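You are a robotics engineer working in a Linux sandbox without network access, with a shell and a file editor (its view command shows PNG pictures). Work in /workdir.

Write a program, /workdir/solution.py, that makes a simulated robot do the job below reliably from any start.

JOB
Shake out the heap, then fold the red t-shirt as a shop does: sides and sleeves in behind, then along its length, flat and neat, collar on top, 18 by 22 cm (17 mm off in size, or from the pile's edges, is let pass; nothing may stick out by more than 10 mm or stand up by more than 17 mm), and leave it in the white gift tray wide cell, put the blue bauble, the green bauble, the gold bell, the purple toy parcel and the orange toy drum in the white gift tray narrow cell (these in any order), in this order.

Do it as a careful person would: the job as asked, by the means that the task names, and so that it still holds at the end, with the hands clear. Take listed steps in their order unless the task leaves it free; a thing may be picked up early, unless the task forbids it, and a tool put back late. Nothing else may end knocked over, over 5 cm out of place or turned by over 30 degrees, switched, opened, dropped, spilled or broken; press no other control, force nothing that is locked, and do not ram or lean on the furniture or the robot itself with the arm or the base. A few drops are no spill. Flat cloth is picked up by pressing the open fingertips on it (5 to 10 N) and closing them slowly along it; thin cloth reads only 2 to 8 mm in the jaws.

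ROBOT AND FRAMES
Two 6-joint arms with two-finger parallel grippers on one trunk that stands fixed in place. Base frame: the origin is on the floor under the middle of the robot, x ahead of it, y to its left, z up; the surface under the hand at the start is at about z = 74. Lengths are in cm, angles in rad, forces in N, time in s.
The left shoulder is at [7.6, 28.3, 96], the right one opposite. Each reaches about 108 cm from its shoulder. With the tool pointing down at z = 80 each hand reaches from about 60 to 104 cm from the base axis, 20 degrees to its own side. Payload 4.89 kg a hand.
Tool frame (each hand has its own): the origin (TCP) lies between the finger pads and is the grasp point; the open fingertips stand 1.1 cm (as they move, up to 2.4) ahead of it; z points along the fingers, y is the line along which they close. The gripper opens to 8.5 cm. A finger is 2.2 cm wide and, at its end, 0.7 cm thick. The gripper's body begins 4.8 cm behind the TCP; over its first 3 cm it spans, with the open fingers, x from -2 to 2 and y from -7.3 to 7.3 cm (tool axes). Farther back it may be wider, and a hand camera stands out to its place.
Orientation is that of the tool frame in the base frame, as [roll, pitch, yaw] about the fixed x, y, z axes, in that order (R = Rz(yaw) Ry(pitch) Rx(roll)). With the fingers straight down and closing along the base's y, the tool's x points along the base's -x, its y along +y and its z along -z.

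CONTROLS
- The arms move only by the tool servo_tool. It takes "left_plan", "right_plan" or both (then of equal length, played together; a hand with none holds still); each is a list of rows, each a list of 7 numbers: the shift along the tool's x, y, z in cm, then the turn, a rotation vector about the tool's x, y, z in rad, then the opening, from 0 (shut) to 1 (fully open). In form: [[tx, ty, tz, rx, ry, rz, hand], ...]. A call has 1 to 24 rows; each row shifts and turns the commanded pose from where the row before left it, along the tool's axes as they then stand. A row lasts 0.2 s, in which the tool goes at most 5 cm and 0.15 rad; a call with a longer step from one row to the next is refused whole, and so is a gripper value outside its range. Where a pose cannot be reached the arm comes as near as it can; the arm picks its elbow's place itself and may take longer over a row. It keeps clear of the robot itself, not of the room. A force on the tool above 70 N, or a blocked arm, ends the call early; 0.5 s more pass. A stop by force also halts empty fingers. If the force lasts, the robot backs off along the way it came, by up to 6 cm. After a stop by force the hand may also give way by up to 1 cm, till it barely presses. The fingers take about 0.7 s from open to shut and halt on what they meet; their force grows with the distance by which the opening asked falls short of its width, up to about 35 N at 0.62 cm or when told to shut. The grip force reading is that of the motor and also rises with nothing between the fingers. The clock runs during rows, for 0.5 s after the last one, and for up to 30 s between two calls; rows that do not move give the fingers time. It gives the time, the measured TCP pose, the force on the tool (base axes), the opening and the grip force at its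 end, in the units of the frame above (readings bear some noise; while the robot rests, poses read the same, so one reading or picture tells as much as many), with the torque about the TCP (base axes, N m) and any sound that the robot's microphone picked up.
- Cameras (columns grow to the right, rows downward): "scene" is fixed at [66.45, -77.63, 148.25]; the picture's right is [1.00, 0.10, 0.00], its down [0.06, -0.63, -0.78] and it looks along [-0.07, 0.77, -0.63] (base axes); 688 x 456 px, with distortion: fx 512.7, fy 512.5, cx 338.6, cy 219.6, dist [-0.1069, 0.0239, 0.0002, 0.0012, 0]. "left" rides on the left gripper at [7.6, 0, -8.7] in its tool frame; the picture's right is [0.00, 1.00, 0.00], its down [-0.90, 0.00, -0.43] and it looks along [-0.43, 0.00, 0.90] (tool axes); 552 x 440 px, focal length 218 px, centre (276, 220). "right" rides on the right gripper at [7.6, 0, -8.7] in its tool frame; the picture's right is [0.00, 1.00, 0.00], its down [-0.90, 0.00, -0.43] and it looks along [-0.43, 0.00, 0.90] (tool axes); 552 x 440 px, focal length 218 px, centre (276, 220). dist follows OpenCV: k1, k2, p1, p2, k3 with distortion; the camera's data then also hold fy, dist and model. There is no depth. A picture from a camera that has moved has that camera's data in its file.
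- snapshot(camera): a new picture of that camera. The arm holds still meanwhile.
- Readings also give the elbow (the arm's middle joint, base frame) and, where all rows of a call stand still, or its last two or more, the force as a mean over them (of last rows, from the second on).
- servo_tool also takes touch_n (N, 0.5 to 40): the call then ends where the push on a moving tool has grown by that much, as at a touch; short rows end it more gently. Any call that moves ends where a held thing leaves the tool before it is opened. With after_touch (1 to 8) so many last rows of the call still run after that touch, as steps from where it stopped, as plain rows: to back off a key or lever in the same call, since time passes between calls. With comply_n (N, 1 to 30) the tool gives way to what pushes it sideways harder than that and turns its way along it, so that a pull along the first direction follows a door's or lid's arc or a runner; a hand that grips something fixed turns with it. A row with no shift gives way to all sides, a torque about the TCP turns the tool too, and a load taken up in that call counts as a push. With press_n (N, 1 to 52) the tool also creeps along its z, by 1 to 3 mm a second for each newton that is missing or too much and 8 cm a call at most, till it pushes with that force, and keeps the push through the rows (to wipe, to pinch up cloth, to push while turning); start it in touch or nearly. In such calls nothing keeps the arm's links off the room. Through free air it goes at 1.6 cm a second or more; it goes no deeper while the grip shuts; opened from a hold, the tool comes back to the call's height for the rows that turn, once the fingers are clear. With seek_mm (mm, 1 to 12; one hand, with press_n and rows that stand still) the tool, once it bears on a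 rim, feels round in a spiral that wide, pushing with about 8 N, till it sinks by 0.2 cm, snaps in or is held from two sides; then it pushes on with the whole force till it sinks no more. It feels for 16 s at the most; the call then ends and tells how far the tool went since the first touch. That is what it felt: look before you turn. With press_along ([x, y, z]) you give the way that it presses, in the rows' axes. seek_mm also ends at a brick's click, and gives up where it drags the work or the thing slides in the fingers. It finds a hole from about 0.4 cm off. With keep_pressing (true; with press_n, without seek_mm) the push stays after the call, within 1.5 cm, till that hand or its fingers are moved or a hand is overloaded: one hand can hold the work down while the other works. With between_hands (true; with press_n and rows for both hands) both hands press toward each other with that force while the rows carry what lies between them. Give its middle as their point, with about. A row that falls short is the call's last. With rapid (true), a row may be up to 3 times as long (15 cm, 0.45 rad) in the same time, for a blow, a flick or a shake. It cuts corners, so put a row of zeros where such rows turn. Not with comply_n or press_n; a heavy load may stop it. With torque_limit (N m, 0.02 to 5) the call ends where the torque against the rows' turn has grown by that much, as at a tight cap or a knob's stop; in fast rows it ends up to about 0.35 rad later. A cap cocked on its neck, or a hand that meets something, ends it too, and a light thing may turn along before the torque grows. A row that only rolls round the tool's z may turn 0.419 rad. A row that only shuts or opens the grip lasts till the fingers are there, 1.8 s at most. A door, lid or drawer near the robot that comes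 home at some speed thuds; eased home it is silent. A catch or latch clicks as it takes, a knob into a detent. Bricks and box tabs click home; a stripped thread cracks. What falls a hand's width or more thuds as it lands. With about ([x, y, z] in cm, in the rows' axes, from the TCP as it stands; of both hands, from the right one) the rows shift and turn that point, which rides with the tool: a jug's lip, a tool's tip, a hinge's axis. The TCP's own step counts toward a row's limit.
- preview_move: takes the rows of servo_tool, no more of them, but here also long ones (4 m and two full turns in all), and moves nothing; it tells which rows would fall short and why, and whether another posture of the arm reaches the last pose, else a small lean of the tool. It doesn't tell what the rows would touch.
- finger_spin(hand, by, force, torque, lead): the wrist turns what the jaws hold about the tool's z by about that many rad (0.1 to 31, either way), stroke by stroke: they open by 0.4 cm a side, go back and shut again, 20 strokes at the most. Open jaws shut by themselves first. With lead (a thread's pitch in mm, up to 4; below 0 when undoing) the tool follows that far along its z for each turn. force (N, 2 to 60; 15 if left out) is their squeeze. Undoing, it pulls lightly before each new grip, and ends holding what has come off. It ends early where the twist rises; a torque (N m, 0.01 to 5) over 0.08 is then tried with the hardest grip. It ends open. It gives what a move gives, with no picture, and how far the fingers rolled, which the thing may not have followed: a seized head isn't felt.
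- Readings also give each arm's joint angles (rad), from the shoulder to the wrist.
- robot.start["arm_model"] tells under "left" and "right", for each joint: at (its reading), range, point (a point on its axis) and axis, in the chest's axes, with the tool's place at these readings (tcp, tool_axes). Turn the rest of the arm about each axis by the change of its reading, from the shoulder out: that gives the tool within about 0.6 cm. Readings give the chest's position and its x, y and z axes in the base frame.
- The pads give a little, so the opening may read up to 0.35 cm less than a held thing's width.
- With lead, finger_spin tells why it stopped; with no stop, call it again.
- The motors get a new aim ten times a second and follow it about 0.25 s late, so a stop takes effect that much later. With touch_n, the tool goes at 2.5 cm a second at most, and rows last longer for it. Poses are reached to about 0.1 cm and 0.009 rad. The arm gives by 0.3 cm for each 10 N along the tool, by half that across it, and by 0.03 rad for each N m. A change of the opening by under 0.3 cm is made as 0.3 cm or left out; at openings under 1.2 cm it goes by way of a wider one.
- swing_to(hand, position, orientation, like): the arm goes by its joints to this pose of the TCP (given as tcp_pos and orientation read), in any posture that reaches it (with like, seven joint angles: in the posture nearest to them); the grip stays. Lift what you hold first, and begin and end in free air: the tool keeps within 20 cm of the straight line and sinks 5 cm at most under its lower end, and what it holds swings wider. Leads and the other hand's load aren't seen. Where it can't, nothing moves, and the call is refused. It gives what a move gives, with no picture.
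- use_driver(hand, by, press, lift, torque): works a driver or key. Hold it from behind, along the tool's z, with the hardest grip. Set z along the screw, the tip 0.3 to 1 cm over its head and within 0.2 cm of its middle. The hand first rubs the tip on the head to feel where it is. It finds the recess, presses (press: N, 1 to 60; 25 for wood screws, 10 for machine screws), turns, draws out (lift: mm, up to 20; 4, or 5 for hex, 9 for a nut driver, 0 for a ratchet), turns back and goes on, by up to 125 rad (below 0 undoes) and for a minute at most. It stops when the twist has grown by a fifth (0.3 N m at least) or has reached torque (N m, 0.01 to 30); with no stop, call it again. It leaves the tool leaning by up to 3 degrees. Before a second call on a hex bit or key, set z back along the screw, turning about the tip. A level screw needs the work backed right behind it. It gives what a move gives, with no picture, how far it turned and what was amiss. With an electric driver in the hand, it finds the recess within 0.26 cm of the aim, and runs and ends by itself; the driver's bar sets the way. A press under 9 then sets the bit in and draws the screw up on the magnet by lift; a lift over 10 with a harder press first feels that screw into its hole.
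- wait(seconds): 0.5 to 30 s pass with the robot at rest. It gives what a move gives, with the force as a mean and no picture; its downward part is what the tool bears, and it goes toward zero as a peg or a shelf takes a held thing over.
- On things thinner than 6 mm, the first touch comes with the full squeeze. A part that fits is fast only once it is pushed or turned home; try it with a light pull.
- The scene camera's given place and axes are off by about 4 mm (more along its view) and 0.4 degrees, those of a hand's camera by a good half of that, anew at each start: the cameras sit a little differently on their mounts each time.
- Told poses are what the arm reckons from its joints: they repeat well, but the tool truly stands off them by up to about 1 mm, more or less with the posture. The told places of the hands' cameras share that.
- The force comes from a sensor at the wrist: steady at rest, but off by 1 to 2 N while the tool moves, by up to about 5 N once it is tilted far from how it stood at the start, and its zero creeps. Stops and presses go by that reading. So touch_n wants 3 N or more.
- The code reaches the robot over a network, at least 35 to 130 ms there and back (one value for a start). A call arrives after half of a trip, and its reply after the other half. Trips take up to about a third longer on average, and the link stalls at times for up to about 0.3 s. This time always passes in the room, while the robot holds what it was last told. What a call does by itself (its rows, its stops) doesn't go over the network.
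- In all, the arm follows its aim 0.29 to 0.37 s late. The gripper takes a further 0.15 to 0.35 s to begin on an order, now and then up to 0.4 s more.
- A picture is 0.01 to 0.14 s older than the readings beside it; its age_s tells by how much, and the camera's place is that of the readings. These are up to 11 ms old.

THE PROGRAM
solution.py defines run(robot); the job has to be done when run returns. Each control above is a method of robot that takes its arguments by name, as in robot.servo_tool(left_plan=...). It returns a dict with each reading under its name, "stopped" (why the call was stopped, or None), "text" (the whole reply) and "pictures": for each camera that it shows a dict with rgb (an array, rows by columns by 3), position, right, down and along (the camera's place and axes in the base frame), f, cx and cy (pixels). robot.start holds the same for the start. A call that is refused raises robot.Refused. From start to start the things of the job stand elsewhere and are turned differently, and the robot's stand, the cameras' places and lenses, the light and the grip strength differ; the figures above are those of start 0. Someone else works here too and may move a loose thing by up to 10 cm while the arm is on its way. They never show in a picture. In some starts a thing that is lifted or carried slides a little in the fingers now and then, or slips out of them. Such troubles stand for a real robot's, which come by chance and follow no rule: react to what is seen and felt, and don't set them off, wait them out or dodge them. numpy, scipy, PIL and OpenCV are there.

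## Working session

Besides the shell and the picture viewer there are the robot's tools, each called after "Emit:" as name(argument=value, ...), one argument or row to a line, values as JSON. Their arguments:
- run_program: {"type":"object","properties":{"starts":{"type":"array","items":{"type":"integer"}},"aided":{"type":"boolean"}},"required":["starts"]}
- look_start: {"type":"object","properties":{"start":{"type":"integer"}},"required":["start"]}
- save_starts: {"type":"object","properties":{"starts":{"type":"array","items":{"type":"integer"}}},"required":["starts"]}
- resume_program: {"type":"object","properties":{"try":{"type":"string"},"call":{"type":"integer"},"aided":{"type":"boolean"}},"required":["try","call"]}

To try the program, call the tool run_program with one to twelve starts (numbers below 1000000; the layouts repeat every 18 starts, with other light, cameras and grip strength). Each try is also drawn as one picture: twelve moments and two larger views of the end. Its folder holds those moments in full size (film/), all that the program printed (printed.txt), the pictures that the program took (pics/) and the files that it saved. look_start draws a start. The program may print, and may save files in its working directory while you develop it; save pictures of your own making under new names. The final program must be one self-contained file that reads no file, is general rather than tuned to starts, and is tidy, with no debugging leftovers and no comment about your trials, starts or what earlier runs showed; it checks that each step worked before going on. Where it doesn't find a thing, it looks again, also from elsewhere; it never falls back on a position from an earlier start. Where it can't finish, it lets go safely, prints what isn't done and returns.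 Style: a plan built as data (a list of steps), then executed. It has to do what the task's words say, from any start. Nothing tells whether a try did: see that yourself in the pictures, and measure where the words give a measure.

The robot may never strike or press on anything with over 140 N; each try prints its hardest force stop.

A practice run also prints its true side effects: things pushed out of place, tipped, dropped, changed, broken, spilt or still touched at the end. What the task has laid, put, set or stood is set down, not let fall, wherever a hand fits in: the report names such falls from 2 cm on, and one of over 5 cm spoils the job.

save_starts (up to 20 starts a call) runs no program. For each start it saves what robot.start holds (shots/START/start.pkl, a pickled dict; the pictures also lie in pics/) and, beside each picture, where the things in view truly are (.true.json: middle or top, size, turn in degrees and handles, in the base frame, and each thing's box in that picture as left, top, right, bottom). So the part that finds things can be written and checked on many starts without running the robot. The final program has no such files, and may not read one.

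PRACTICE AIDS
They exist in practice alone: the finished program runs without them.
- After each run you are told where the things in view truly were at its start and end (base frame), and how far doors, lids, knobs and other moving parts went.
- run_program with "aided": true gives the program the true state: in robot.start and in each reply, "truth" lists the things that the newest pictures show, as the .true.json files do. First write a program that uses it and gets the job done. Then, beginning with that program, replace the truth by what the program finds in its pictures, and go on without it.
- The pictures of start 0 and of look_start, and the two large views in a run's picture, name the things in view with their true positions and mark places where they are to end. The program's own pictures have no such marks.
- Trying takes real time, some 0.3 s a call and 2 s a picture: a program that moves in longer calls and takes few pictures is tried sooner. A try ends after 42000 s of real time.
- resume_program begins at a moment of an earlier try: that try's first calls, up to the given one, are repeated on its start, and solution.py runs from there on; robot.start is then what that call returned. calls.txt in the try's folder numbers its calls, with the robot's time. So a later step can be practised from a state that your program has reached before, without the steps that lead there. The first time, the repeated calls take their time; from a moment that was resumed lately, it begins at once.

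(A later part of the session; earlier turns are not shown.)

Emit:
run_program(
  starts=[0,3,7,12,1,5,9,14,2,8,11,16],
  aided=true,
)

```text
start 0: the program ran to its end; ended at 350 s after 235 calls; force stops 0; side effects: none; picture: runs/041_start0/film.png
truly, at the start (base frame, cm): white gift tray wide cell top [56.0, 23.6, 74.4], turned -90.0 degrees; red t-shirt middle [50.0, -19.2, 77.6], its own corners (two of the hem, then the upper outer ends) [[43.8, -19.6, 74.1], [49.0, -19.1, 74.1], [53.7, -28.8, 74.1], [45.5, -12.3, 74.1]], the middle of its top edge [56.6, -20.7, 75.0], 18% lying open; blue bauble middle [37.0, 11.4, 76.5], turned -86.0 degrees; white gift tray narrow cell top [56.0, 8.6, 74.4], turned -90.0 degrees; green bauble middle [37.4, 5.4, 76.5], turned -86.0 degrees; gold bell middle [36.7, 17.4, 75.9], turned -86.0 degrees; purple toy parcel middle [36.3, 23.4, 75.8], turned -80.0 degrees; orange toy drum middle [35.9, 29.4, 75.7], turned -86.0 degrees; white gift tray middle [56.0, 20.5, 76.0], turned -90.0 degrees; trimmings card middle [36.7, 17.4, 74.4], turned -86.0 degrees; checked tea towel middle [89.7, 12.1, 76.9], its own corners [[81.0, 22.6, 76.1], [88.7, 21.5, 74.1], [95.7, 1.6, 74.2], [83.9, 17.1, 80.3]], 16% lying open
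truly, at the end (base frame, cm): white gift tray wide cell top [56.0, 23.6, 74.4], turned -90.0 degrees; red t-shirt middle [53.7, 23.9, 75.7], its own corners (two of the hem, then the upper outer ends) [[64.8, 27.1, 75.2], [65.1, 20.8, 75.7], [56.8, 26.9, 75.9], [59.0, 21.9, 75.6]], the middle of its top edge [63.7, 22.3, 76.0], 26% lying open; blue bauble middle [61.1, 8.4, 76.4], turned -86.0 degrees; white gift tray narrow cell top [56.0, 8.6, 74.4], turned -90.0 degrees; green bauble middle [51.2, 8.4, 76.4], turned -86.0 degrees; gold bell middle [56.0, 9.1, 75.9], turned -86.0 degrees; purple toy parcel middle [66.2, 8.4, 75.8], turned -90.0 degrees; orange toy drum middle [45.9, 8.7, 75.7], turned -83.0 degrees; white gift tray middle [56.0, 20.5, 76.0], turned -90.0 degrees; trimmings card middle [36.7, 17.4, 74.4], turned -86.0 degrees; checked tea towel middle [89.7, 12.1, 76.9], its own corners [[81.0, 22.6, 76.1], [88.7, 21.5, 74.1], [95.7, 1.6, 74.2], [83.9, 17.1, 80.3]], 16% lying open
The plan has run to its end.

start 3: the program ran to its end; ended at 427 s after 264 calls; force stops 0; side effects: none; picture: runs/041_start3/film.png
truly, at the start (base frame, cm): white gift tray wide cell top [66.0, 23.6, 74.4], turned -90.0 degrees; red t-shirt middle [60.0, -19.2, 77.6], its own corners (two of the hem, then the upper outer ends) [[53.8, -19.6, 74.1], [59.0, -19.2, 74.1], [63.7, -28.8, 74.1], [55.5, -12.4, 74.1]], the middle of its top edge [66.6, -20.7, 75.0], 18% lying open; blue bauble middle [45.8, 10.3, 76.5], turned -86.0 degrees; white gift tray narrow cell top [66.0, 8.6, 74.4], turned -90.0 degrees; green bauble middle [46.2, 4.3, 76.5], turned -86.0 degrees; gold bell middle [45.4, 16.3, 75.9], turned -86.0 degrees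; purple toy parcel middle [45.0, 22.3, 75.8], turned -80.0 degrees; orange toy drum middle [44.6, 28.2, 75.7], turned -86.0 degrees; white gift tray middle [66.0, 20.5, 76.0], turned -90.0 degrees; trimmings card middle [45.4, 16.3, 74.4], turned -86.0 degrees
truly, at the end (base frame, cm): white gift tray wide cell top [66.1, 23.6, 74.4], turned -90.0 degrees; red t-shirt middle [63.5, 23.6, 75.5], its own corners (two of the hem, then the upper outer ends) [[75.8, 28.2, 75.3], [74.9, 16.3, 76.4], [68.3, 25.0, 75.7], [67.3, 20.3, 74.9]], the middle of its top edge [73.1, 23.4, 75.0], 29% lying open; blue bauble middle [71.7, 8.4, 76.4], turned -85.0 degrees; white gift tray narrow cell top [66.1, 8.6, 74.4], turned -90.0 degrees; green bauble middle [62.0, 8.4, 76.4], turned -85.0 degrees; gold bell middle [66.9, 8.9, 75.9], turned -85.0 degrees; purple toy parcel middle [76.8, 8.5, 75.8], turned -90.0 degrees; orange toy drum middle [56.6, 8.6, 75.7], turned -85.0 degrees; white gift tray middle [66.1, 20.5, 76.0], turned -90.0 degrees; trimmings card middle [46.0, 16.3, 74.4], turned -84.0 degrees; checked tea towel middle [99.7, 12.1, 76.9], its own corners [[91.0, 22.5, 76.1], [98.7, 21.5, 74.1], [105.7, 1.5, 74.2], [93.9, 17.1, 80.3]], 16% lying open
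Could not fold the right side in: the fold is not straight.
Could not fold it into the wide cell: the pile measures 20.3 to 21.9 by 22.1 cm.
The plan has run to its end.

start 7: the program ran to its end; ended at 438 s after 265 calls; force stops 0; side effects: none; picture: runs/041_start7/film.png
truly, at the start (base frame, cm): white gift tray wide cell top [51.0, 23.6, 74.4], turned -90.0 degrees; red t-shirt middle [44.0, -20.9, 77.6], its own corners (two of the hem, then the upper outer ends) [[50.2, -20.4, 74.1], [44.9, -20.9, 74.1], [40.3, -11.2, 74.1], [48.4, -27.7, 74.1]], the middle of its top edge [37.4, -19.4, 75.0], 18% lying open; blue bauble middle [31.0, 9.7, 76.5], turned -93.0 degrees; white gift tray narrow cell top [51.0, 8.6, 74.4], turned -90.0 degrees; green bauble middle [30.7, 3.7, 76.5], turned -93.0 degrees; gold bell middle [31.4, 15.7, 75.9], turned -93.0 degrees; purple toy parcel middle [31.7, 21.7, 75.8], turned -87.0 degrees; orange toy drum middle [32.0, 27.7, 75.7], turned -93.0 degrees; white gift tray middle [51.0, 20.5, 76.0], turned -90.0 degrees; trimmings card middle [31.4, 15.7, 74.4], turned -93.0 degrees; shirt carton middle [80.4, -27.6, 76.5], turned -81.0 degrees; checked tea towel middle [84.7, 12.1, 76.9], its own corners [[76.0, 22.6, 76.1], [83.7, 21.5, 74.1], [90.7, 1.6, 74.2], [78.9, 17.1, 80.3]], 16% lying open
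truly, at the end (base frame, cm): white gift tray wide cell top [51.0, 23.6, 74.4], turned -90.0 degrees; red t-shirt middle [48.7, 22.7, 75.9], its own corners (two of the hem, then the upper outer ends) [[60.8, 24.0, 75.2], [59.3, 20.8, 76.0], [52.6, 26.1, 75.7], [52.3, 17.0, 75.6]], the middle of its top edge [58.9, 22.9, 76.3], 24% lying open; blue bauble middle [55.9, 8.3, 76.4], turned -93.0 degrees; white gift tray narrow cell top [51.0, 8.6, 74.4], turned -90.0 degrees; green bauble middle [45.9, 8.1, 76.4], turned -94.0 degrees; gold bell middle [50.8, 8.7, 75.9], turned -93.0 degrees; purple toy parcel middle [61.1, 8.1, 75.8], turned -90.0 degrees; orange toy drum middle [40.9, 8.4, 75.7], turned -93.0 degrees; white gift tray middle [51.0, 20.5, 76.0], turned -90.0 degrees; trimmings card middle [31.3, 15.7, 74.4], turned -94.0 degrees; checked tea towel middle [84.7, 12.1, 76.9], its own corners [[76.0, 22.6, 76.1], [83.7, 21.5, 74.1], [90.7, 1.6, 74.2], [78.9, 17.1, 80.3]], 16% lying open
Could not fold the right side in: the strip is 14.7 to 17.1 cm wide.
The plan has run to its end.

start 12: the program ran to its end; ended at 414 s after 274 calls; force stops 0; side effects: none; picture: runs/041_start12/film.png
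truly, at the start (base frame, cm): white gift tray wide cell top [66.0, 23.6, 74.4], turned -90.0 degrees; red t-shirt middle [59.0, -20.9, 77.6], its own corners (two of the hem, then the upper outer ends) [[65.2, -20.4, 74.1], [59.9, -20.9, 74.1], [55.3, -11.2, 74.1], [63.4, -27.7, 74.1]], the middle of its top edge [52.4, -19.4, 75.0], 18% lying open; blue bauble middle [46.2, 11.7, 76.5], turned -92.0 degrees; white gift tray narrow cell top [66.0, 8.6, 74.4], turned -90.0 degrees; green bauble middle [46.0, 5.7, 76.5], turned -92.0 degrees; gold bell middle [46.5, 17.7, 75.9], turned -92.0 degrees; purple toy parcel middle [46.8, 23.7, 75.8], turned -86.0 degrees; orange toy drum middle [47.0, 29.7, 75.7], turned -92.0 degrees; white gift tray middle [66.0, 20.5, 76.0], turned -90.0 degrees; trimmings card middle [46.5, 17.7, 74.4], turned -92.0 degrees
truly, at the end (base frame, cm): white gift tray wide cell top [66.0, 23.6, 74.4], turned -90.0 degrees; red t-shirt middle [63.6, 23.5, 75.7], its own corners (two of the hem, then the upper outer ends) [[76.2, 28.1, 75.0], [72.9, 18.5, 76.0], [66.8, 27.6, 75.9], [67.3, 17.3, 75.5]], the middle of its top edge [74.1, 22.6, 75.3], 26% lying open; blue bauble middle [70.7, 8.2, 76.4], turned -92.0 degrees; white gift tray narrow cell top [66.0, 8.6, 74.4], turned -90.0 degrees; green bauble middle [60.9, 8.2, 76.4], turned -93.0 degrees; gold bell middle [65.7, 8.8, 75.9], turned -93.0 degrees; purple toy parcel middle [76.0, 8.5, 75.8], turned -90.0 degrees; orange toy drum middle [55.9, 8.4, 75.7], turned -93.0 degrees; white gift tray middle [66.0, 20.5, 76.0], turned -90.0 degrees; trimmings card middle [46.4, 17.7, 74.4], turned -93.0 degrees; checked tea towel middle [99.7, 12.1, 76.9], its own corners [[91.0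, 22.5, 76.1], [98.7, 21.5, 74.1], [105.7, 1.5, 74.2], [93.9, 17.1, 80.3]], 16% lying open
The plan has run to its end.

start 1: the program ran to its end; ended at 426 s after 274 calls; force stops 0; side effects: none; picture: runs/041_start1/film.png
truly, at the start (base frame, cm): white gift tray wide cell top [56.0, 18.6, 74.4], turned -90.0 degrees; red t-shirt middle [49.0, -25.9, 77.6], its own corners (two of the hem, then the upper outer ends) [[55.2, -25.4, 74.1], [49.9, -25.9, 74.1], [45.3, -16.2, 74.1], [53.4, -32.7, 74.1]], the middle of its top edge [42.4, -24.4, 75.0], 18% lying open; blue bauble middle [35.7, 10.2, 76.5], turned -87.0 degrees; white gift tray narrow cell top [56.0, 3.6, 74.4], turned -90.0 degrees; green bauble middle [36.0, 4.2, 76.5], turned -87.0 degrees; gold bell middle [35.3, 16.1, 75.9], turned -87.0 degrees; purple toy parcel middle [34.9, 22.1, 75.8], turned -81.0 degrees; orange toy drum middle [34.6, 28.1, 75.7], turned -87.0 degrees; white gift tray middle [56.0, 15.5, 76.0], turned -90.0 degrees; trimmings card middle [35.3, 16.1, 74.4], turned -87.0 degrees; checked tea towel middle [89.7, 7.1, 76.9], its own corners [[81.0, 17.6, 76.1], [88.7, 16.5, 74.1], [95.7, -3.4, 74.2], [83.9, 12.1, 80.3]], 16% lying open
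truly, at the end (base frame, cm): white gift tray wide cell top [56.0, 18.6, 74.4], turned -90.0 degrees; red t-shirt middle [53.6, 17.9, 75.6], its own corners (two of the hem, then the upper outer ends) [[65.8, 22.5, 75.3], [64.7, 12.2, 75.8], [57.7, 21.3, 75.8], [56.0, 12.2, 75.4]], the middle of its top edge [63.4, 16.6, 75.0], 27% lying open; blue bauble middle [61.0, 3.2, 76.4], turned -86.0 degrees; white gift tray narrow cell top [56.0, 3.6, 74.4], turned -90.0 degrees; green bauble middle [51.2, 3.2, 76.4], turned -86.0 degrees; gold bell middle [56.0, 3.6, 75.9], turned -85.0 degrees; purple toy parcel middle [66.1, 3.0, 75.8], turned -90.0 degrees; orange toy drum middle [45.9, 3.3, 75.7], turned -87.0 degrees; white gift tray middle [56.0, 15.5, 76.0], turned -90.0 degrees; trimmings card middle [35.5, 16.1, 74.4], turned -86.0 degrees; checked tea towel middle [89.7, 7.1, 76.9], its own corners [[81.0, 17.6, 76.1], [88.7, 16.5, 74.1], [95.7, -3.4, 74.2], [83.9, 12.1, 80.3]], 16% lying open
Could not fold it into the wide cell: the pile measures 17.3 to 19.8 by 22.0 cm.
The plan has run to its end.

start 5: the program ran to its end; ended at 415 s after 271 calls; force stops 0; side effects: none; picture: runs/041_start5/film.png
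truly, at the start (base frame, cm): white gift tray wide cell top [51.0, 23.6, 74.4], turned -90.0 degrees; red t-shirt middle [44.0, -20.9, 77.6], its own corners (two of the hem, then the upper outer ends) [[50.2, -20.4, 74.1], [44.9, -20.9, 74.1], [40.3, -11.2, 74.1], [48.4, -27.7, 74.1]], the middle of its top edge [37.4, -19.4, 75.0], 18% lying open; blue bauble middle [31.0, 13.6, 76.5], turned -84.0 degrees; white gift tray narrow cell top [51.0, 8.6, 74.4], turned -90.0 degrees; green bauble middle [31.6, 7.6, 76.5], turned -84.0 degrees; gold bell middle [30.4, 19.6, 75.9], turned -84.0 degrees; purple toy parcel middle [29.8, 25.5, 75.8], turned -78.0 degrees; orange toy drum middle [29.3, 31.5, 75.7], turned -84.0 degrees; white gift tray middle [51.0, 20.5, 76.0], turned -90.0 degrees; trimmings card middle [30.4, 19.6, 74.4], turned -84.0 degrees; checked tea towel middle [84.7, 12.1, 76.9], its own corners [[76.0, 22.6, 76.1], [83.7, 21.5, 74.1], [90.7, 1.6, 74.2], [78.9, 17.1, 80.3]], 16% lying open
truly, at the end (base frame, cm): white gift tray wide cell top [51.0, 23.6, 74.4], turned -90.0 degrees; red t-shirt middle [48.5, 23.7, 75.8], its own corners (two of the hem, then the upper outer ends) [[60.5, 27.1, 75.4], [58.5, 12.9, 76.1], [53.3, 25.2, 77.7], [51.3, 21.5, 75.8]], the middle of its top edge [59.0, 26.0, 75.7], 30% lying open; blue bauble middle [56.2, 8.5, 76.4], turned -84.0 degrees; white gift tray narrow cell top [51.0, 8.6, 74.4], turned -90.0 degrees; green bauble middle [46.1, 8.4, 76.4], turned -84.0 degrees; gold bell middle [51.0, 9.0, 75.9], turned -84.0 degrees; purple toy parcel middle [61.3, 8.5, 75.8], turned -90.0 degrees; orange toy drum middle [40.9, 8.3, 75.7], turned -84.0 degrees; white gift tray middle [51.0, 20.5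, 76.0], turned -90.0 degrees; trimmings card middle [30.6, 19.6, 74.4], turned -84.0 degrees; checked tea towel middle [84.7, 12.1, 76.9], its own corners [[76.0, 22.6, 76.1], [83.7, 21.5, 74.1], [90.7, 1.6, 74.2], [78.9, 17.1, 80.3]], 16% lying open
Could not fold the right side in: the fold is not straight.
Could not fold it into the wide cell: the pile measures 20.3 to 22.4 by 23.3 cm.
The plan has run to its end.

start 9: the program ran to its end; ended at 423 s after 274 calls; force stops 0; side effects: none; picture: runs/041_start9/film.png
truly, at the start (base frame, cm): white gift tray wide cell top [56.0, 23.6, 74.4], turned -90.0 degrees; red t-shirt middle [49.0, -20.8, 77.6], its own corners (two of the hem, then the upper outer ends) [[55.2, -20.4, 74.1], [49.9, -20.9, 74.1], [45.3, -11.2, 74.1], [53.5, -27.7, 74.1]], the middle of its top edge [42.4, -19.3, 75.0], 18% lying open; blue bauble middle [37.2, 13.6, 76.5], turned -88.0 degrees; white gift tray narrow cell top [56.0, 8.6, 74.4], turned -90.0 degrees; green bauble middle [37.4, 7.6, 76.5], turned -88.0 degrees; gold bell middle [37.0, 19.5, 75.9], turned -88.0 degrees; purple toy parcel middle [36.8, 25.5, 75.8], turned -82.0 degrees; orange toy drum middle [36.5, 31.5, 75.7], turned -88.0 degrees; white gift tray middle [56.0, 20.5, 76.0], turned -90.0 degrees; trimmings card middle [37.0, 19.5, 74.4], turned -88.0 degrees; checked tea towel middle [89.7, 12.1, 76.9], its own corners [[81.0, 22.6, 76.1], [88.7, 21.6, 74.1], [95.7, 1.6, 74.2], [83.9, 17.2, 80.3]], 16% lying open
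truly, at the end (base frame, cm): white gift tray wide cell top [55.9, 23.6, 74.4], turned -90.0 degrees; red t-shirt middle [53.8, 23.0, 76.0], its own corners (two of the hem, then the upper outer ends) [[65.0, 28.4, 75.5], [62.4, 21.1, 76.9], [59.3, 25.4, 77.9], [56.8, 19.7, 75.6]], the middle of its top edge [64.0, 23.0, 76.4], 25% lying open; blue bauble middle [60.5, 8.3, 76.4], turned -88.0 degrees; white gift tray narrow cell top [55.9, 8.6, 74.4], turned -90.0 degrees; green bauble middle [50.7, 8.3, 76.4], turned -89.0 degrees; gold bell middle [55.6, 8.8, 75.9], turned -88.0 degrees; purple toy parcel middle [65.7, 8.2, 75.8], turned -91.0 degrees; orange toy drum middle [45.4, 8.6, 75.7], turned -88.0 degrees; white gift tray middle [55.9, 20.5, 76.0], turned -90.0 degrees; trimmings card middle [36.8, 19.6, 74.4], turned -88.0 degrees; checked tea towel middle [89.7, 12.1, 76.9], its own corners [[81.0, 22.6, 76.1], [88.7, 21.6, 74.1], [95.7, 1.6, 74.2], [83.9, 17.2, 80.3]], 16% lying open
Could not fold it into the wide cell: the pile measures 17.4 to 19.7 by 21.6 cm.
The plan has run to its end.

start 14: the program ran to its end; ended at 424 s after 284 calls; force stops 0; side effects: none; picture: runs/041_start14/film.png
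truly, at the start (base frame, cm): white gift tray wide cell top [61.0, 18.6, 74.4], turned -90.0 degrees; red t-shirt middle [55.0, -24.2, 77.6], its own corners (two of the hem, then the upper outer ends) [[48.8, -24.6, 74.1], [54.0, -24.1, 74.1], [58.7, -33.8, 74.1], [50.5, -17.3, 74.1]], the middle of its top edge [61.6, -25.7, 75.0], 18% lying open; blue bauble middle [40.3, 13.4, 76.5], turned -95.0 degrees; white gift tray narrow cell top [61.0, 3.6, 74.4], turned -90.0 degrees; green bauble middle [39.8, 7.5, 76.5], turned -95.0 degrees; gold bell middle [40.8, 19.4, 75.9], turned -95.0 degrees; purple toy parcel middle [41.3, 25.4, 75.8], turned -89.0 degrees; orange toy drum middle [41.9, 31.4, 75.7], turned -95.0 degrees; trimmings card middle [40.8, 19.4, 74.4], turned -95.0 degrees; white gift tray middle [61.0, 15.5, 76.0], turned -90.0 degrees
truly, at the end (base frame, cm): white gift tray wide cell top [61.0, 18.6, 74.4], turned -90.0 degrees; red t-shirt middle [59.2, 19.0, 75.7], its own corners (two of the hem, then the upper outer ends) [[71.0, 22.3, 75.2], [69.3, 11.5, 76.2], [63.2, 21.5, 76.3], [63.3, 17.2, 76.0]], the middle of its top edge [69.6, 18.6, 76.6], 28% lying open; blue bauble middle [66.2, 3.4, 76.4], turned -95.0 degrees; white gift tray narrow cell top [61.0, 3.6, 74.4], turned -90.0 degrees; green bauble middle [56.2, 3.4, 76.4], turned -95.0 degrees; gold bell middle [61.0, 4.1, 75.9], turned -94.0 degrees; purple toy parcel middle [71.2, 3.4, 75.8], turned -90.0 degrees; orange toy drum middle [51.0, 3.6, 75.7], turned -95.0 degrees; white gift tray middle [61.0, 15.5, 76.0], turned -90.0 degrees; checked tea towel middle [94.7, 7.1, 76.9], its own corners [[86.0, 17.5, 76.1], [93.7, 16.5, 74.1], [100.7, -3.5, 74.2], [88.9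, 12.1, 80.3]], 16% lying open; trimmings card middle [41.0, 19.4, 74.4], turned -94.0 degrees
Could not fold the right side in: the strip is 17.6 to 18.6 cm wide.
Could not fold it into the wide cell: the pile measures 18.5 to 21.0 by 21.7 cm.
Could not pack the orange toy drum: no orange toy drum in view.
The plan has run to its end.

start 2: the program ran to its end; ended at 349 s after 247 calls; force stops 0; side effects: none; picture: runs/041_start2/film.png
truly, at the start (base frame, cm): white gift tray wide cell top [56.0, 23.6, 74.4], turned -90.0 degrees; red t-shirt middle [50.0, -19.2, 77.6], its own corners (two of the hem, then the upper outer ends) [[43.8, -19.6, 74.1], [49.0, -19.1, 74.1], [53.7, -28.8, 74.1], [45.5, -12.3, 74.1]], the middle of its top edge [56.6, -20.7, 75.0], 18% lying open; blue bauble middle [37.3, 15.1, 76.5], turned -88.0 degrees; white gift tray narrow cell top [56.0, 8.6, 74.4], turned -90.0 degrees; green bauble middle [37.5, 9.1, 76.5], turned -88.0 degrees; gold bell middle [37.2, 21.1, 75.9], turned -88.0 degrees; purple toy parcel middle [37.0, 27.1, 75.8], turned -82.0 degrees; orange toy drum middle [36.8, 33.1, 75.7], turned -88.0 degrees; white gift tray middle [56.0, 20.5, 76.0], turned -90.0 degrees; trimmings card middle [37.2, 21.1, 74.4], turned -88.0 degrees
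truly, at the end (base frame, cm): white gift tray wide cell top [56.0, 23.6, 74.4], turned -90.0 degrees; red t-shirt middle [54.1, 23.3, 75.6], its own corners (two of the hem, then the upper outer ends) [[66.1, 28.0, 75.1], [65.1, 17.5, 75.4], [60.2, 26.1, 75.4], [57.3, 19.7, 75.2]], the middle of its top edge [63.9, 24.0, 75.1], 27% lying open; blue bauble middle [60.7, 8.4, 76.4], turned -89.0 degrees; white gift tray narrow cell top [56.0, 8.6, 74.4], turned -90.0 degrees; green bauble middle [50.9, 8.5, 76.4], turned -89.0 degrees; gold bell middle [55.8, 9.1, 75.9], turned -88.0 degrees; purple toy parcel middle [65.9, 8.4, 75.8], turned -90.0 degrees; orange toy drum middle [45.6, 8.5, 75.7], turned -83.0 degrees; white gift tray middle [56.0, 20.5, 76.0], turned -90.0 degrees; trimmings card middle [37.0, 21.1, 74.4], turned -89.0 degrees; checked tea towel middle [89.7, 12.1, 76.9], its own corners [[81.0, 22.6, 76.1], [88.7, 21.5, 74.1], [95.7, 1.6, 74.2], [83.9, 17.1, 80.3]], 16% lying open
Could not fold it into the wide cell: the pile measures 16.9 to 20.6 by 22.3 cm.
The plan has run to its end.

start 8: the program ran to its end; ended at 369 s after 255 calls; force stops 0; side effects: none; picture: runs/041_start8/film.png
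truly, at the start (base frame, cm): white gift tray wide cell top [56.0, 23.6, 74.4], turned -90.0 degrees; red t-shirt middle [50.0, -19.2, 77.6], its own corners (two of the hem, then the upper outer ends) [[43.8, -19.6, 74.1], [49.0, -19.1, 74.1], [53.7, -28.8, 74.1], [45.5, -12.3, 74.1]], the middle of its top edge [56.6, -20.7, 75.0], 18% lying open; blue bauble middle [36.0, 20.1, 76.5], turned -85.0 degrees; white gift tray narrow cell top [56.0, 8.6, 74.4], turned -90.0 degrees; green bauble middle [36.5, 14.1, 76.5], turned -85.0 degrees; gold bell middle [35.5, 26.1, 75.9], turned -85.0 degrees; purple toy parcel middle [34.9, 32.0, 75.8], turned -79.0 degrees; orange toy drum middle [34.4, 38.0, 75.7], turned -85.0 degrees; white gift tray middle [56.0, 20.5, 76.0], turned -90.0 degrees
truly, at the end (base frame, cm): white gift tray wide cell top [56.0, 23.6, 74.4], turned -90.0 degrees; red t-shirt middle [54.1, 23.5, 75.8], its own corners (two of the hem, then the upper outer ends) [[64.3, 29.7, 75.5], [65.5, 19.8, 75.9], [58.1, 26.6, 77.0], [58.5, 24.0, 74.9]], the middle of its top edge [64.1, 22.1, 75.6], 27% lying open; blue bauble middle [61.0, 8.2, 76.4], turned -85.0 degrees; white gift tray narrow cell top [56.0, 8.6, 74.4], turned -90.0 degrees; green bauble middle [51.0, 8.3, 76.4], turned -84.0 degrees; gold bell middle [56.0, 9.0, 75.9], turned -85.0 degrees; purple toy parcel middle [66.3, 8.4, 75.8], turned -90.0 degrees; orange toy drum middle [45.9, 8.4, 75.7], turned -85.0 degrees; white gift tray middle [56.0, 20.5, 76.0], turned -90.0 degrees; checked tea towel middle [89.7, 12.1, 76.9], its own corners [[81.0, 22.6, 76.1], [88.7, 21.5, 74.1], [95.7, 1.6, 74.2], [83.9, 17.1, 80.3]], 16% lying open; trimmings card middle [35.5, 26.1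, 74.4], turned -85.0 degrees
Could not fold it into the wide cell: the pile measures 17.9 to 20.5 by 21.7 cm.
The plan has run to its end.

start 11: the program ran to its end; ended at 438 s after 267 calls; force stops 0; side effects: none; picture: runs/041_start11/film.png
truly, at the start (base frame, cm): white gift tray wide cell top [51.0, 8.6, 74.4], turned -90.0 degrees; red t-shirt middle [44.0, -35.8, 77.6], its own corners (two of the hem, then the upper outer ends) [[50.2, -35.4, 74.1], [44.9, -35.9, 74.1], [40.3, -26.2, 74.1], [48.5, -42.7, 74.1]], the middle of its top edge [37.4, -34.3, 75.0], 18% lying open; blue bauble middle [31.2, -3.8, 76.5], turned -94.0 degrees; white gift tray narrow cell top [51.0, -6.4, 74.4], turned -90.0 degrees; green bauble middle [30.8, -9.8, 76.5], turned -94.0 degrees; gold bell middle [31.6, 2.2, 75.9], turned -94.0 degrees; purple toy parcel middle [32.0, 8.2, 75.8], turned -88.0 degrees; orange toy drum middle [32.3, 14.2, 75.7], turned -94.0 degrees; white gift tray middle [51.0, 5.5, 76.0], turned -90.0 degrees; checked tea towel middle [84.7, -2.9, 76.9], its own corners [[76.0, 7.6, 76.1], [83.7, 6.6, 74.1], [90.7, -13.4, 74.2], [78.9, 2.2, 80.3]], 16% lying open; shirt carton middle [81.3, -44.5, 76.5], turned -100.0 degrees; trimmings card middle [31.6, 2.2, 74.4], turned -94.0 degrees
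truly, at the end (base frame, cm): white gift tray wide cell top [51.0, 8.7, 74.4], turned -90.0 degrees; red t-shirt middle [48.9, 8.4, 75.7], its own corners (two of the hem, then the upper outer ends) [[60.8, 12.6, 75.3], [59.3, 1.3, 75.7], [52.9, 11.7, 75.7], [51.1, 8.3, 74.9]], the middle of its top edge [59.3, 9.9, 75.7], 27% lying open; blue bauble middle [55.9, -6.6, 76.4], turned -94.0 degrees; white gift tray narrow cell top [51.0, -6.4, 74.4], turned -90.0 degrees; green bauble middle [45.9, -6.5, 76.4], turned -93.0 degrees; gold bell middle [51.0, -6.2, 75.9], turned -94.0 degrees; purple toy parcel middle [61.0, -6.8, 75.8], turned -90.0 degrees; orange toy drum middle [40.8, -6.5, 75.7], turned -94.0 degrees; white gift tray middle [51.0, 5.5, 76.0], turned -90.0 degrees; trimmings card middle [31.6, 2.2, 74.4], turned -94.0 degrees; checked tea towel middle [84.7, -2.9, 76.9], its own corners [[76.0, 7.6, 76.1], [83.7, 6.6, 74.1], [90.7, -13.4, 74.2], [78.9, 2.2, 80.3]], 16% lying open
Could not fold it into the wide cell: the pile measures 16.4 to 20.7 by 22.0 cm.
The plan has run to its end.

start 16: the program ran to its end; ended at 426 s after 285 calls; force stops 0; side effects: none; picture: runs/041_start16/film.png
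truly, at the start (base frame, cm): white gift tray wide cell top [56.0, 13.6, 74.4], turned -90.0 degrees; red t-shirt middle [49.0, -30.9, 77.6], its own corners (two of the hem, then the upper outer ends) [[55.2, -30.4, 74.1], [49.9, -30.9, 74.1], [45.3, -21.2, 74.1], [53.4, -37.7, 74.1]], the middle of its top edge [42.4, -29.4, 75.0], 18% lying open; blue bauble middle [37.3, 11.5, 76.5], turned -90.0 degrees; white gift tray narrow cell top [56.0, -1.4, 74.4], turned -90.0 degrees; green bauble middle [37.2, 5.5, 76.5], turned -90.0 degrees; gold bell middle [37.3, 17.5, 75.9], turned -90.0 degrees; purple toy parcel middle [37.4, 23.5, 75.8], turned -84.0 degrees; orange toy drum middle [37.4, 29.5, 75.7], turned -90.0 degrees; white gift tray middle [56.0, 10.5, 76.0], turned -90.0 degrees; trimmings card middle [37.3, 17.5, 74.4], turned -90.0 degrees; shirt carton middle [83.6, -45.5, 76.5], turned -74.0 degrees; checked tea towel middle [89.7, 2.1, 76.9], its own corners [[81.0, 12.6, 76.1], [88.7, 11.5, 74.1], [95.7, -8.4, 74.2], [83.9, 7.1, 80.3]], 16% lying open
truly, at the end (base frame, cm): white gift tray wide cell top [56.0, 13.6, 74.4], turned -90.0 degrees; red t-shirt middle [53.5, 14.0, 76.1], its own corners (two of the hem, then the upper outer ends) [[66.2, 20.6, 76.0], [63.3, 11.3, 75.6], [56.8, 18.2, 76.8], [56.9, 7.4, 74.9]], the middle of its top edge [63.5, 12.9, 75.7], 24% lying open; blue bauble middle [60.9, -1.7, 76.4], turned -91.0 degrees; white gift tray narrow cell top [56.0, -1.4, 74.4], turned -90.0 degrees; green bauble middle [51.0, -1.8, 76.4], turned -91.0 degrees; gold bell middle [55.9, -1.2, 75.9], turned -91.0 degrees; purple toy parcel middle [66.1, -1.7, 75.8], turned -90.0 degrees; orange toy drum middle [46.0, -1.5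, 75.7], turned -91.0 degrees; white gift tray middle [56.0, 10.5, 76.0], turned -90.0 degrees; checked tea towel middle [89.7, 2.1, 76.9], its own corners [[81.0, 12.6, 76.1], [88.7, 11.5, 74.1], [95.7, -8.4, 74.2], [83.9, 7.1, 80.3]], 16% lying open; trimmings card middle [37.5, 17.5, 74.4], turned -90.0 degrees
Could not fold it into the wide cell: the pile measures 15.8 to 18.5 by 22.4 cm.
The plan has run to its end.
```

```bash
cd /workdir && cat dev/tab.py && python3 dev/tab.py '041_*'; for s in 0 3 7 12 1 5 9 14 2 8 11 16; do echo "== $s"; grep -E "^(X|relief|fold|pile|lay len|TROUBLE|     leans)" runs/041_start$s/log.txt | cut -c1-220; done
```

```text
import sys,glob,re,numpy as np
rows=[]
for d in sorted(sum([glob.glob('/workdir/runs/'+g) for g in sys.argv[1:]],[]),key=lambda d:(d.split('/')[-1][:3],int(d.split('start')[1]))):
    try: L=open(d+'/log.txt').read().split('\n')
    except: continue
    strip=None; last=None
    for i,l in enumerate(L):
        if 'TRUE' in l: last=l
        top=lambda s:float(s.split('top')[1].split()[0])-74 if s else np.nan
        if l.startswith('fold') and 'right' in l: strip=(l.split('widths')[1].split('neck')[0],top(last))
        if l.startswith('pile') and strip:
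            rel=[x for x in L[i:i+6] if x.startswith('relief')]
            try:
                c=np.array(eval(last.split('TRUE')[1].split('neck')[0])); n=np.array(eval(last.split('neck')[1].split('top')[0]))
                s=np.sign(n[0]-c[2:,0].mean()); hem='hem %+.1f %+.1f y %+.1f %+.1f'%(*(s*(c[:2,0]-n[0])),*(c[:2,1]-n[1]))
            except: hem=''
            print(d.split('/')[-1].replace('start','').ljust(7),'strip',strip[0],'top %.1f'%strip[1],'| pile',re.sub(r't=\d+ ','',l[5:]).split('star')[0],'top %.1f'%top(last),hem,(' med '+rel[0].split('median')[1].split()[0]) if rel else '')
041_0   strip  17.9 17.5 17.1 17.1 16.9  top 2.7 | pile len 22.0 width 19.2 widths 17.3 17.7 18.8 19.0 19.1  top 4.0 hem +1.1 +1.4 y +4.8 -1.5  med 3.1
041_1   strip  17.7 17.0 16.5 17.4 18.0  top 2.6 | pile len 22.0 width 19.84 widths 17.3 17.7 18.4 19.3 19.6  top 3.7 hem +2.4 +1.3 y +5.9 -4.4  med 2.8
041_2   strip  17.9 16.9 16.5 16.7 16.5  top 2.3 | pile len 22.3 width 20.6 widths 16.9 18.0 19.45 20.5 20.4  top 4.0 hem +2.2 +1.2 y +4.0 -6.5  med 3.25
041_3   strip  18.4 18.0 17.6 17.5 17.2  top 2.2 | pile len 22.1 width 21.88 widths 21.7 21.2 20.3 21.1 20.9  top 3.8 hem +2.8 +1.8 y +4.8 -7.1  med 2.8
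041_5   strip  17.8 17.3 17.55 17.5 18.3  top 3.2 | pile len 23.3 width 22.44 widths 20.3 21.0 21.6 21.5 20.8  top 4.3 hem +1.5 -0.5 y +1.1 -13.1  med 3.7
041_7   strip  17.1 16.2 15.8 15.5 14.7  top 3.0 | pile len 22.0 width 17.85 widths 16.1 16.7 17.3 17.6 17.7  top 4.1 hem +1.9 +0.4 y +1.1 -2.1  med 3.7
041_8   strip  17.9 17.7 17.3 17.35 17.5  top 2.9 | pile len 21.7 width 20.45 widths 17.9 18.2 19.25 20.2 20.1  top 4.6 hem +0.2 +1.4 y +7.6 -2.3  med 3.1
041_9   strip  17.5 17.1 16.9 16.4 16.8  top 2.8 | pile len 21.6 width 19.73 widths 17.4 17.5 18.7 19.5 19.3  top 4.8 hem +0.9 -1.7 y +5.4 -1.9  med 3.4
041_11  strip  17.5 16.8 16.3 16.3 17.0  top 3.0 | pile len 22.0 width 20.72 widths 16.4 17.3 18.9 20.2 20.7  top 3.9 hem +1.5 +0.0 y +2.7 -8.6  med 3.1
041_12  strip  16.7 16.5 16.7 16.7 16.9  top 2.5 | pile len 21.8 width 19.09 widths 16.4 16.6 17.6 18.75 18.9  top 3.8 hem +2.1 -1.2 y +5.5 -4.2  med 2.65
041_14  strip  18.6 18.0 17.8 17.8 17.6  top 2.6 | pile len 21.7 width 21.0 widths 18.5 18.9 20.1 21.0 20.4  top 3.5 hem +1.4 -0.3 y +3.7 -7.1  med 2.2
041_16  strip  17.3 16.7 15.9 16.7 17.7  top 2.9 | pile len 22.4 width 18.47 widths 15.8 16.7 17.6 17.9 18.3  top 4.8 hem +2.7 -0.2 y +7.7 -1.7  med 3.55
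== 0
X 0 {'LAY_TILT': 0.5}
lay len 42.76 collar err 0.12 widths 31.7 31.5 down [-1.0, 0.0] neck off 0.03 star v 11.3
     leans [-0.6, 0.6] drag 5.0 before 1.0
fold t=114 left edge range 1.4 1.05 widths 28.2 30.9 23.9 23.5 23.7 neck to edge 9.19 len 43.07 0.16 star v 10.85
     leans [-0.6, 0.6] drag 0.0 before 0.0
fold t=140 right edge range 0.6 0.58 widths 17.9 17.5 17.1 17.1 16.9 neck to edge 8.1 len 42.93 0.19 star v 10.3
relief strip top 2.65 median 1.0 pct [0.7, 1.9, 2.35] at [12.25, -2.55] true [2.7] sure 492.36
pile t=195 len 22.0 width 19.2 widths 17.3 17.7 18.8 19.0 19.1 star u -1.01 axis [1.0, 0.0]
relief pile top 4.15 median 3.1 pct [2.65, 3.85, 4.15] at [0.45, -2.05] true [4.0] sure 254.97
== 3
lay len 42.95 collar err 0.11 widths 31.5 31.9 down [-1.0, 0.03] neck off -0.0 star v 11.24
     leans [-0.6, 0.6] drag 5.0 before 1.0
fold t=180 left edge range 1.0 0.75 widths 26.8 30.1 23.4 23.1 23.3 neck to edge 7.72 len 42.78 0.16 star v 10.99
     leans [-0.6, 0.6] drag 0.0 before 0.0
fold t=207 right edge range 0.9 0.63 widths 18.4 18.0 17.6 17.5 17.2 neck to edge 10.18 len 42.94 0.13 star v 10.76
TROUBLE t=207 fold the right side in the fold is not straight
relief strip top 2.8 median 1.0 pct [0.4, 1.6, 1.75] at [16.25, -7.75] true [2.2] sure 503.65
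pile t=266 len 22.1 width 21.88 widths 21.7 21.2 20.3 21.1 20.9 star u 1.77 axis [0.06, 1.0]
TROUBLE t=266 fold it into the wide cell the pile measures 20.3 to 21.9 by 22.1 cm
relief pile top 4.6 median 2.8 pct [2.05, 3.55, 3.85] at [7.35, 0.05] true [3.8] sure 294.17
== 7
X 7 {'LAY_TILT': 0.5}
lay len 42.14 collar err 0.1 widths 32.1 32.3 down [-1.0, 0.01] neck off -0.02 star v 10.62
     leans [-0.6, 0.6] drag 5.0 before 1.0
fold t=183 left edge range 1.4 1.05 widths 27.15 29.7 23.7 23.7 23.9 neck to edge 8.18 len 42.9 0.24 star v 10.68
     leans [-0.6, 0.6] drag 0.0 before 0.0
fold t=210 right edge range 0.8 0.77 widths 17.1 16.2 15.8 15.5 14.7 neck to edge 8.19 len 43.41 0.15 star v 10.5
TROUBLE t=210 fold the right side in the strip is 14.7 to 17.1 cm wide
relief strip top 3.85 median 1.45 pct [0.85, 2.5, 2.8] at [-17.15, -6.35] true [3.0] sure 445.9
pile t=270 len 22.0 width 17.85 widths 16.1 16.7 17.3 17.6 17.7 star u 0.24 axis [1.0, -0.02]
relief pile top 4.75 median 3.7 pct [3.1, 4.45, 4.6] at [1.45, -1.85] true [4.1] sure 235.51
== 12
lay len 43.49 collar err 0.16 widths 32.3 32.4 down [-1.0, -0.01] neck off -0.01 star v 11.02
     leans [-0.6, 0.6] drag 5.0 before 1.0
fold t=179 left edge range 1.1 0.8 widths 28.9 31.9 24.2 24.0 24.1 neck to edge 8.4 len 43.43 0.29 star v 10.98
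     leans [-0.6, 0.6] drag 0.0 before 0.0
fold t=200 right edge range 0.5 0.45 widths 16.7 16.5 16.7 16.7 16.9 neck to edge 8.8 len 43.85 0.08 star v 10.79
relief strip top 2.65 median 1.45 pct [0.85, 2.05, 2.35] at [11.45, 2.65] true [2.5] sure 484.88
pile t=254 len 21.8 width 19.09 widths 16.4 16.6 17.6 18.75 18.9 star u 0.24 axis [1.0, -0.07]
relief pile top 5.2 median 2.65 pct [1.9, 3.1, 3.25] at [6.95, -0.95] true [3.8] sure 238.7
== 1
X 1 {'SECOND_DRAG': 2.0, 'FOLD_GAIN': 1.2, 'FOLD_LEANS': {'left': [(-0.6, 0.6)], 'right': [(0.3, 0.8), (-0.6, 0.6)]}}
X 1 {'LAY_TILT': 0.5}
lay len 42.92 collar err 0.15 widths 32.1 32.1 down [-1.0, 0.02] neck off 0.2 star v 10.82
     leans [-0.6, 0.6] drag 5.55 before 1.55
fold t=178 left edge range 1.0 1.0 widths 27.2 31.65 23.5 23.4 23.3 neck to edge 8.33 len 43.04 0.14 star v 10.79
     leans [0.3, 0.8] drag 2.0 before 0.0
fold t=203 right edge range 1.5 1.45 widths 17.7 17.0 16.5 17.4 18.0 neck to edge 8.32 len 43.17 0.06 star v 10.46
relief strip top 2.5 median 1.15 pct [0.7, 1.9, 2.35] at [10.65, 1.75] true [2.6] sure 496.65
pile t=257 len 22.0 width 19.84 widths 17.3 17.7 18.4 19.3 19.6 star u -0.12 axis [1.0, -0.06]
TROUBLE t=257 fold it into the wide cell the pile measures 17.3 to 19.8 by 22.0 cm
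relief pile top 4.75 median 2.8 pct [1.9, 3.4, 3.55] at [7.45, -1.45] true [3.7] sure 261.57
== 5
X 5 {'SECOND_DRAG': 2.0, 'FOLD_GAIN': 1.2, 'FOLD_LEANS': {'left': [(-0.6, 0.6)], 'right': [(0.3, 0.8), (-0.6, 0.6)]}}
lay len 42.37 collar err 0.2 widths 31.9 32.0 down [-1.0, 0.04] neck off 0.09 star v 11.09
     leans [-0.6, 0.6] drag 5.0 before 1.0
fold t=179 left edge range 1.8 0.76 widths 27.4 30.3 23.3 22.9 22.9 neck to edge 7.93 len 42.5 0.38 star v 11.02
     leans [0.3, 0.8] drag 2.0 before 0.0
fold t=205 right edge range 2.1 1.6 widths 17.8 17.3 17.55 17.5 18.3 neck to edge 9.54 len 42.71 0.12 star v 10.28
TROUBLE t=205 fold the right side in the fold is not straight
relief strip top 4.45 median 1.3 pct [0.55, 2.05, 2.5] at [-11.65, 7.85] true [3.2] sure 493.75
pile t=261 len 23.3 width 22.44 widths 20.3 21.0 21.6 21.5 20.8 star u 1.12 axis [0.07, 1.0]
TROUBLE t=261 fold it into the wide cell the pile measures 20.3 to 22.4 by 23.3 cm
relief pile top 5.2 median 3.7 pct [3.1, 4.75, 5.05] at [0.75, 1.65] true [4.3] sure 307.53
== 9
X 9 {'SECOND_DRAG': 2.0, 'FOLD_GAIN': 1.2, 'FOLD_LEANS': {'left': [(-0.6, 0.6)], 'right': [(0.3, 0.8), (-0.6, 0.6)]}}
X 9 {'LAY_TILT': 0.5}
lay len 41.8 collar err 0.14 widths 32.1 32.1 down [-1.0, 0.01] neck off 0.0 star v 10.88
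     leans [-0.6, 0.6] drag 5.0 before 1.0
fold t=178 left edge range 0.9 0.7 widths 27.8 30.3 23.9 24.0 24.6 neck to edge 8.28 len 42.35 0.31 star v 11.24
     leans [0.3, 0.8] drag 2.0 before 0.0
fold t=204 right edge range 1.6 0.84 widths 17.5 17.1 16.9 16.4 16.8 neck to edge 8.12 len 42.64 0.15 star v 10.73
relief strip top 2.95 median 1.3 pct [0.4, 1.9, 2.35] at [-17.15, -7.25] true [2.8] sure 476.6
pile t=261 len 21.6 width 19.73 widths 17.4 17.5 18.7 19.5 19.3 star u -0.16 axis [1.0, 0.02]
TROUBLE t=261 fold it into the wide cell the pile measures 17.4 to 19.7 by 21.6 cm
relief pile top 4.9 median 3.4 pct [2.65, 4.3, 4.6] at [7.05, 1.75] true [4.8] sure 249.12
== 14
X 14 {'SECOND_DRAG': 2.0, 'FOLD_GAIN': 1.2, 'FOLD_LEANS': {'left': [(-0.6, 0.6)], 'right': [(0.3, 0.8), (-0.6, 0.6)]}}
lay len 42.1 collar err 0.53 widths 32.2 32.0 down [-1.0, -0.02] neck off -0.17 star v 11.03
lay len 41.77 collar err 0.11 widths 32.3 32.1 down [-1.0, -0.03] neck off -0.11 star v 11.2
     leans [-0.6, 0.6] drag 5.0 before 1.0
fold t=154 left edge range 0.7 0.59 widths 27.4 31.4 24.0 23.65 23.2 neck to edge 8.35 len 42.71 0.12 star v 11.07
     leans [0.3, 0.8] drag 2.0 before 0.0
fold t=182 right edge range 0.9 0.81 widths 18.6 18.0 17.8 17.8 17.6 neck to edge 9.24 len 42.91 0.15 star v 10.71
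TROUBLE t=182 fold the right side in the strip is 17.6 to 18.6 cm wide
relief strip top 3.85 median 0.85 pct [0.1, 1.75, 2.05] at [16.25, -6.35] true [2.6] sure 513.21
pile t=244 len 21.7 width 21.0 widths 18.5 18.9 20.1 21.0 20.4 star u 0.25 axis [1.0, 0.0]
TROUBLE t=244 fold it into the wide cell the pile measures 18.5 to 21.0 by 21.7 cm
relief pile top 2.65 median 2.2 pct [1.9, 2.5, 2.65] at [-8.85, -5.45] true [3.5] sure 272.13
TROUBLE t=296 pack the orange toy drum no orange toy drum in view
== 2
X 2 {'SECOND_DRAG': 3.0, 'FOLD_GAIN': 1.2}
X 2 {'LAY_TILT': 0.5}
lay len 42.74 collar err 0.18 widths 31.7 31.6 down [-1.0, 0.03] neck off 0.04 star v 11.12
     leans [-0.6, 0.6] drag 5.0 before 1.0
fold t=110 left edge range 1.1 0.98 widths 27.55 30.2 23.5 23.6 23.9 neck to edge 8.18 len 42.86 0.23 star v 11.03
     leans [-0.6, 0.6] drag 3.0 before 0.0
fold t=135 right edge range 1.4 1.35 widths 17.9 16.9 16.5 16.7 16.5 neck to edge 8.58 len 43.27 0.06 star v 10.83
relief strip top 4.15 median 0.7 pct [0.25, 1.3, 1.6] at [-13.15, -5.75] true [2.3] sure 479.44
pile t=189 len 22.3 width 20.6 widths 16.9 18.0 19.45 20.5 20.4 star u 0.66 axis [1.0, -0.0]
TROUBLE t=189 fold it into the wide cell the pile measures 16.9 to 20.6 by 22.3 cm
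relief pile top 5.65 median 3.25 pct [2.5, 3.85, 4.15] at [7.35, 0.95] true [4.0] sure 272.45
== 8
X 8 {'SECOND_DRAG': 3.0, 'FOLD_GAIN': 1.2}
lay len 42.16 collar err 0.12 widths 32.5 32.6 down [-1.0, -0.04] neck off -0.13 star v 10.98
     leans [-0.6, 0.6] drag 5.0 before 1.0
fold t=116 left edge range 1.3 1.33 widths 28.25 30.4 24.9 24.4 24.7 neck to edge 8.8 len 42.66 0.12 star v 10.91
     leans [-0.6, 0.6] drag 3.0 before 0.0
fold t=141 right edge range 0.9 1.02 widths 17.9 17.7 17.3 17.35 17.5 neck to edge 7.84 len 43.63 0.07 star v 10.84
relief strip top 2.8 median 1.0 pct [0.25, 1.9, 2.5] at [10.85, 3.35] true [2.9] sure 506.97
pile t=196 len 21.7 width 20.45 widths 17.9 18.2 19.25 20.2 20.1 star u -0.81 axis [1.0, 0.06]
TROUBLE t=196 fold it into the wide cell the pile measures 17.9 to 20.5 by 21.7 cm
relief pile top 4.6 median 3.1 pct [2.65, 4.15, 4.45] at [0.35, 1.95] true [4.6] sure 257.47
== 11
X 11 {'SECOND_DRAG': 3.0, 'FOLD_GAIN': 1.2}
X 11 {'LAY_TILT': 0.5}
lay len 43.46 collar err 0.1 widths 32.3 32.3 down [-1.0, 0.01] neck off 0.12 star v 11.09
     leans [None, None] drag 10.26 before 6.26
fold t=197 left edge range 1.3 1.31 widths 29.25 31.5 23.7 23.9 24.5 neck to edge 8.39 len 42.72 0.32 star v 10.47
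     leans [None, None] drag 3.0 before 0.0
fold t=223 right edge range 1.2 1.03 widths 17.5 16.8 16.3 16.3 17.0 neck to edge 8.95 len 43.72 0.06 star v 10.5
relief strip top 3.1 median 1.3 pct [0.7, 2.2, 2.65] at [11.95, 2.25] true [3.0] sure 478.7
pile t=280 len 22.0 width 20.72 widths 16.4 17.3 18.9 20.2 20.7 star u 1.27 axis [1.0, -0.05]
TROUBLE t=280 fold it into the wide cell the pile measures 16.4 to 20.7 by 22.0 cm
relief pile top 4.3 median 3.1 pct [2.5, 3.85, 4.15] at [-1.65, 3.05] true [3.9] sure 260.42
== 16
X 16 {'SECOND_DRAG': 3.0, 'FOLD_GAIN': 1.2}
lay len 43.03 collar err 0.16 widths 32.5 32.8 down [-1.0, 0.03] neck off 0.05 star v 11.21
     leans [-0.6, 0.6] drag 10.92 before 6.92
fold t=173 left edge range 1.2 0.73 widths 28.7 32.05 24.2 23.85 23.9 neck to edge 8.5 len 43.44 0.25 star v 11.01
     leans [-0.6, 0.6] drag 3.0 before 0.0
fold t=194 right edge range 1.4 1.35 widths 17.3 16.7 15.9 16.7 17.7 neck to edge 8.26 len 43.43 0.09 star v 10.97
relief strip top 3.25 median 2.2 pct [1.0, 2.8, 3.1] at [-6.85, -2.25] true [2.9] sure 480.18
pile t=249 len 22.4 width 18.47 widths 15.8 16.7 17.6 17.9 18.3 star u -0.8 axis [1.0, -0.06]
TROUBLE t=249 fold it into the wide cell the pile measures 15.8 to 18.5 by 22.4 cm
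relief pile top 4.6 median 3.55 pct [2.05, 4.3, 4.6] at [-5.95, 2.55] true [4.8] sure 225.36
```

```bash
cd /workdir && cat dev/mont.py && python3 dev/mont.py 6 1.0 $(for s in 0 3 7 12 1 5 9 14 2 8 11 16; do ls runs/041_start$s/rel_pile_*.png; done) && cp pics/m.png pics/m_piles.png && python3 dev/mont.py 6 1.0 $(for s in 0 3 7 12 1 5 9 14 2 8 11 16; do ls runs/041_start$s/rel_strip_*.png; done)
```

```text
import sys,cv2,numpy as np,os
def mont(files,out='pics/m.png',cols=3,scale=1.0):
    ims=[]
    for f in files:
        im=cv2.imread(f) if isinstance(f,str) else f
        if scale!=1: im=cv2.resize(im,None,fx=scale,fy=scale,interpolation=cv2.INTER_AREA if scale<1 else cv2.INTER_CUBIC)
        if isinstance(f,str): im=cv2.putText(im.copy(),'/'.join(f.split('/')[-3:]).replace('/pics','').replace('.png',''),(4,14),0,0.45,(0,255,255),1)
        ims.append(im)
    H=max(i.shape[0] for i in ims);W=max(i.shape[1] for i in ims)
    cols=min(cols,len(ims)); rows=-(-len(ims)//cols)
    M=np.zeros((rows*H,cols*W,3),np.uint8)
    for k,i in enumerate(ims): M[k//cols*H:k//cols*H+i.shape[0],k%cols*W:k%cols*W+i.shape[1]]=i
    cv2.imwrite(out,M)
if __name__=='__main__':
    mont(sys.argv[3:],cols=int(sys.argv[1]),scale=float(sys.argv[2]))
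```

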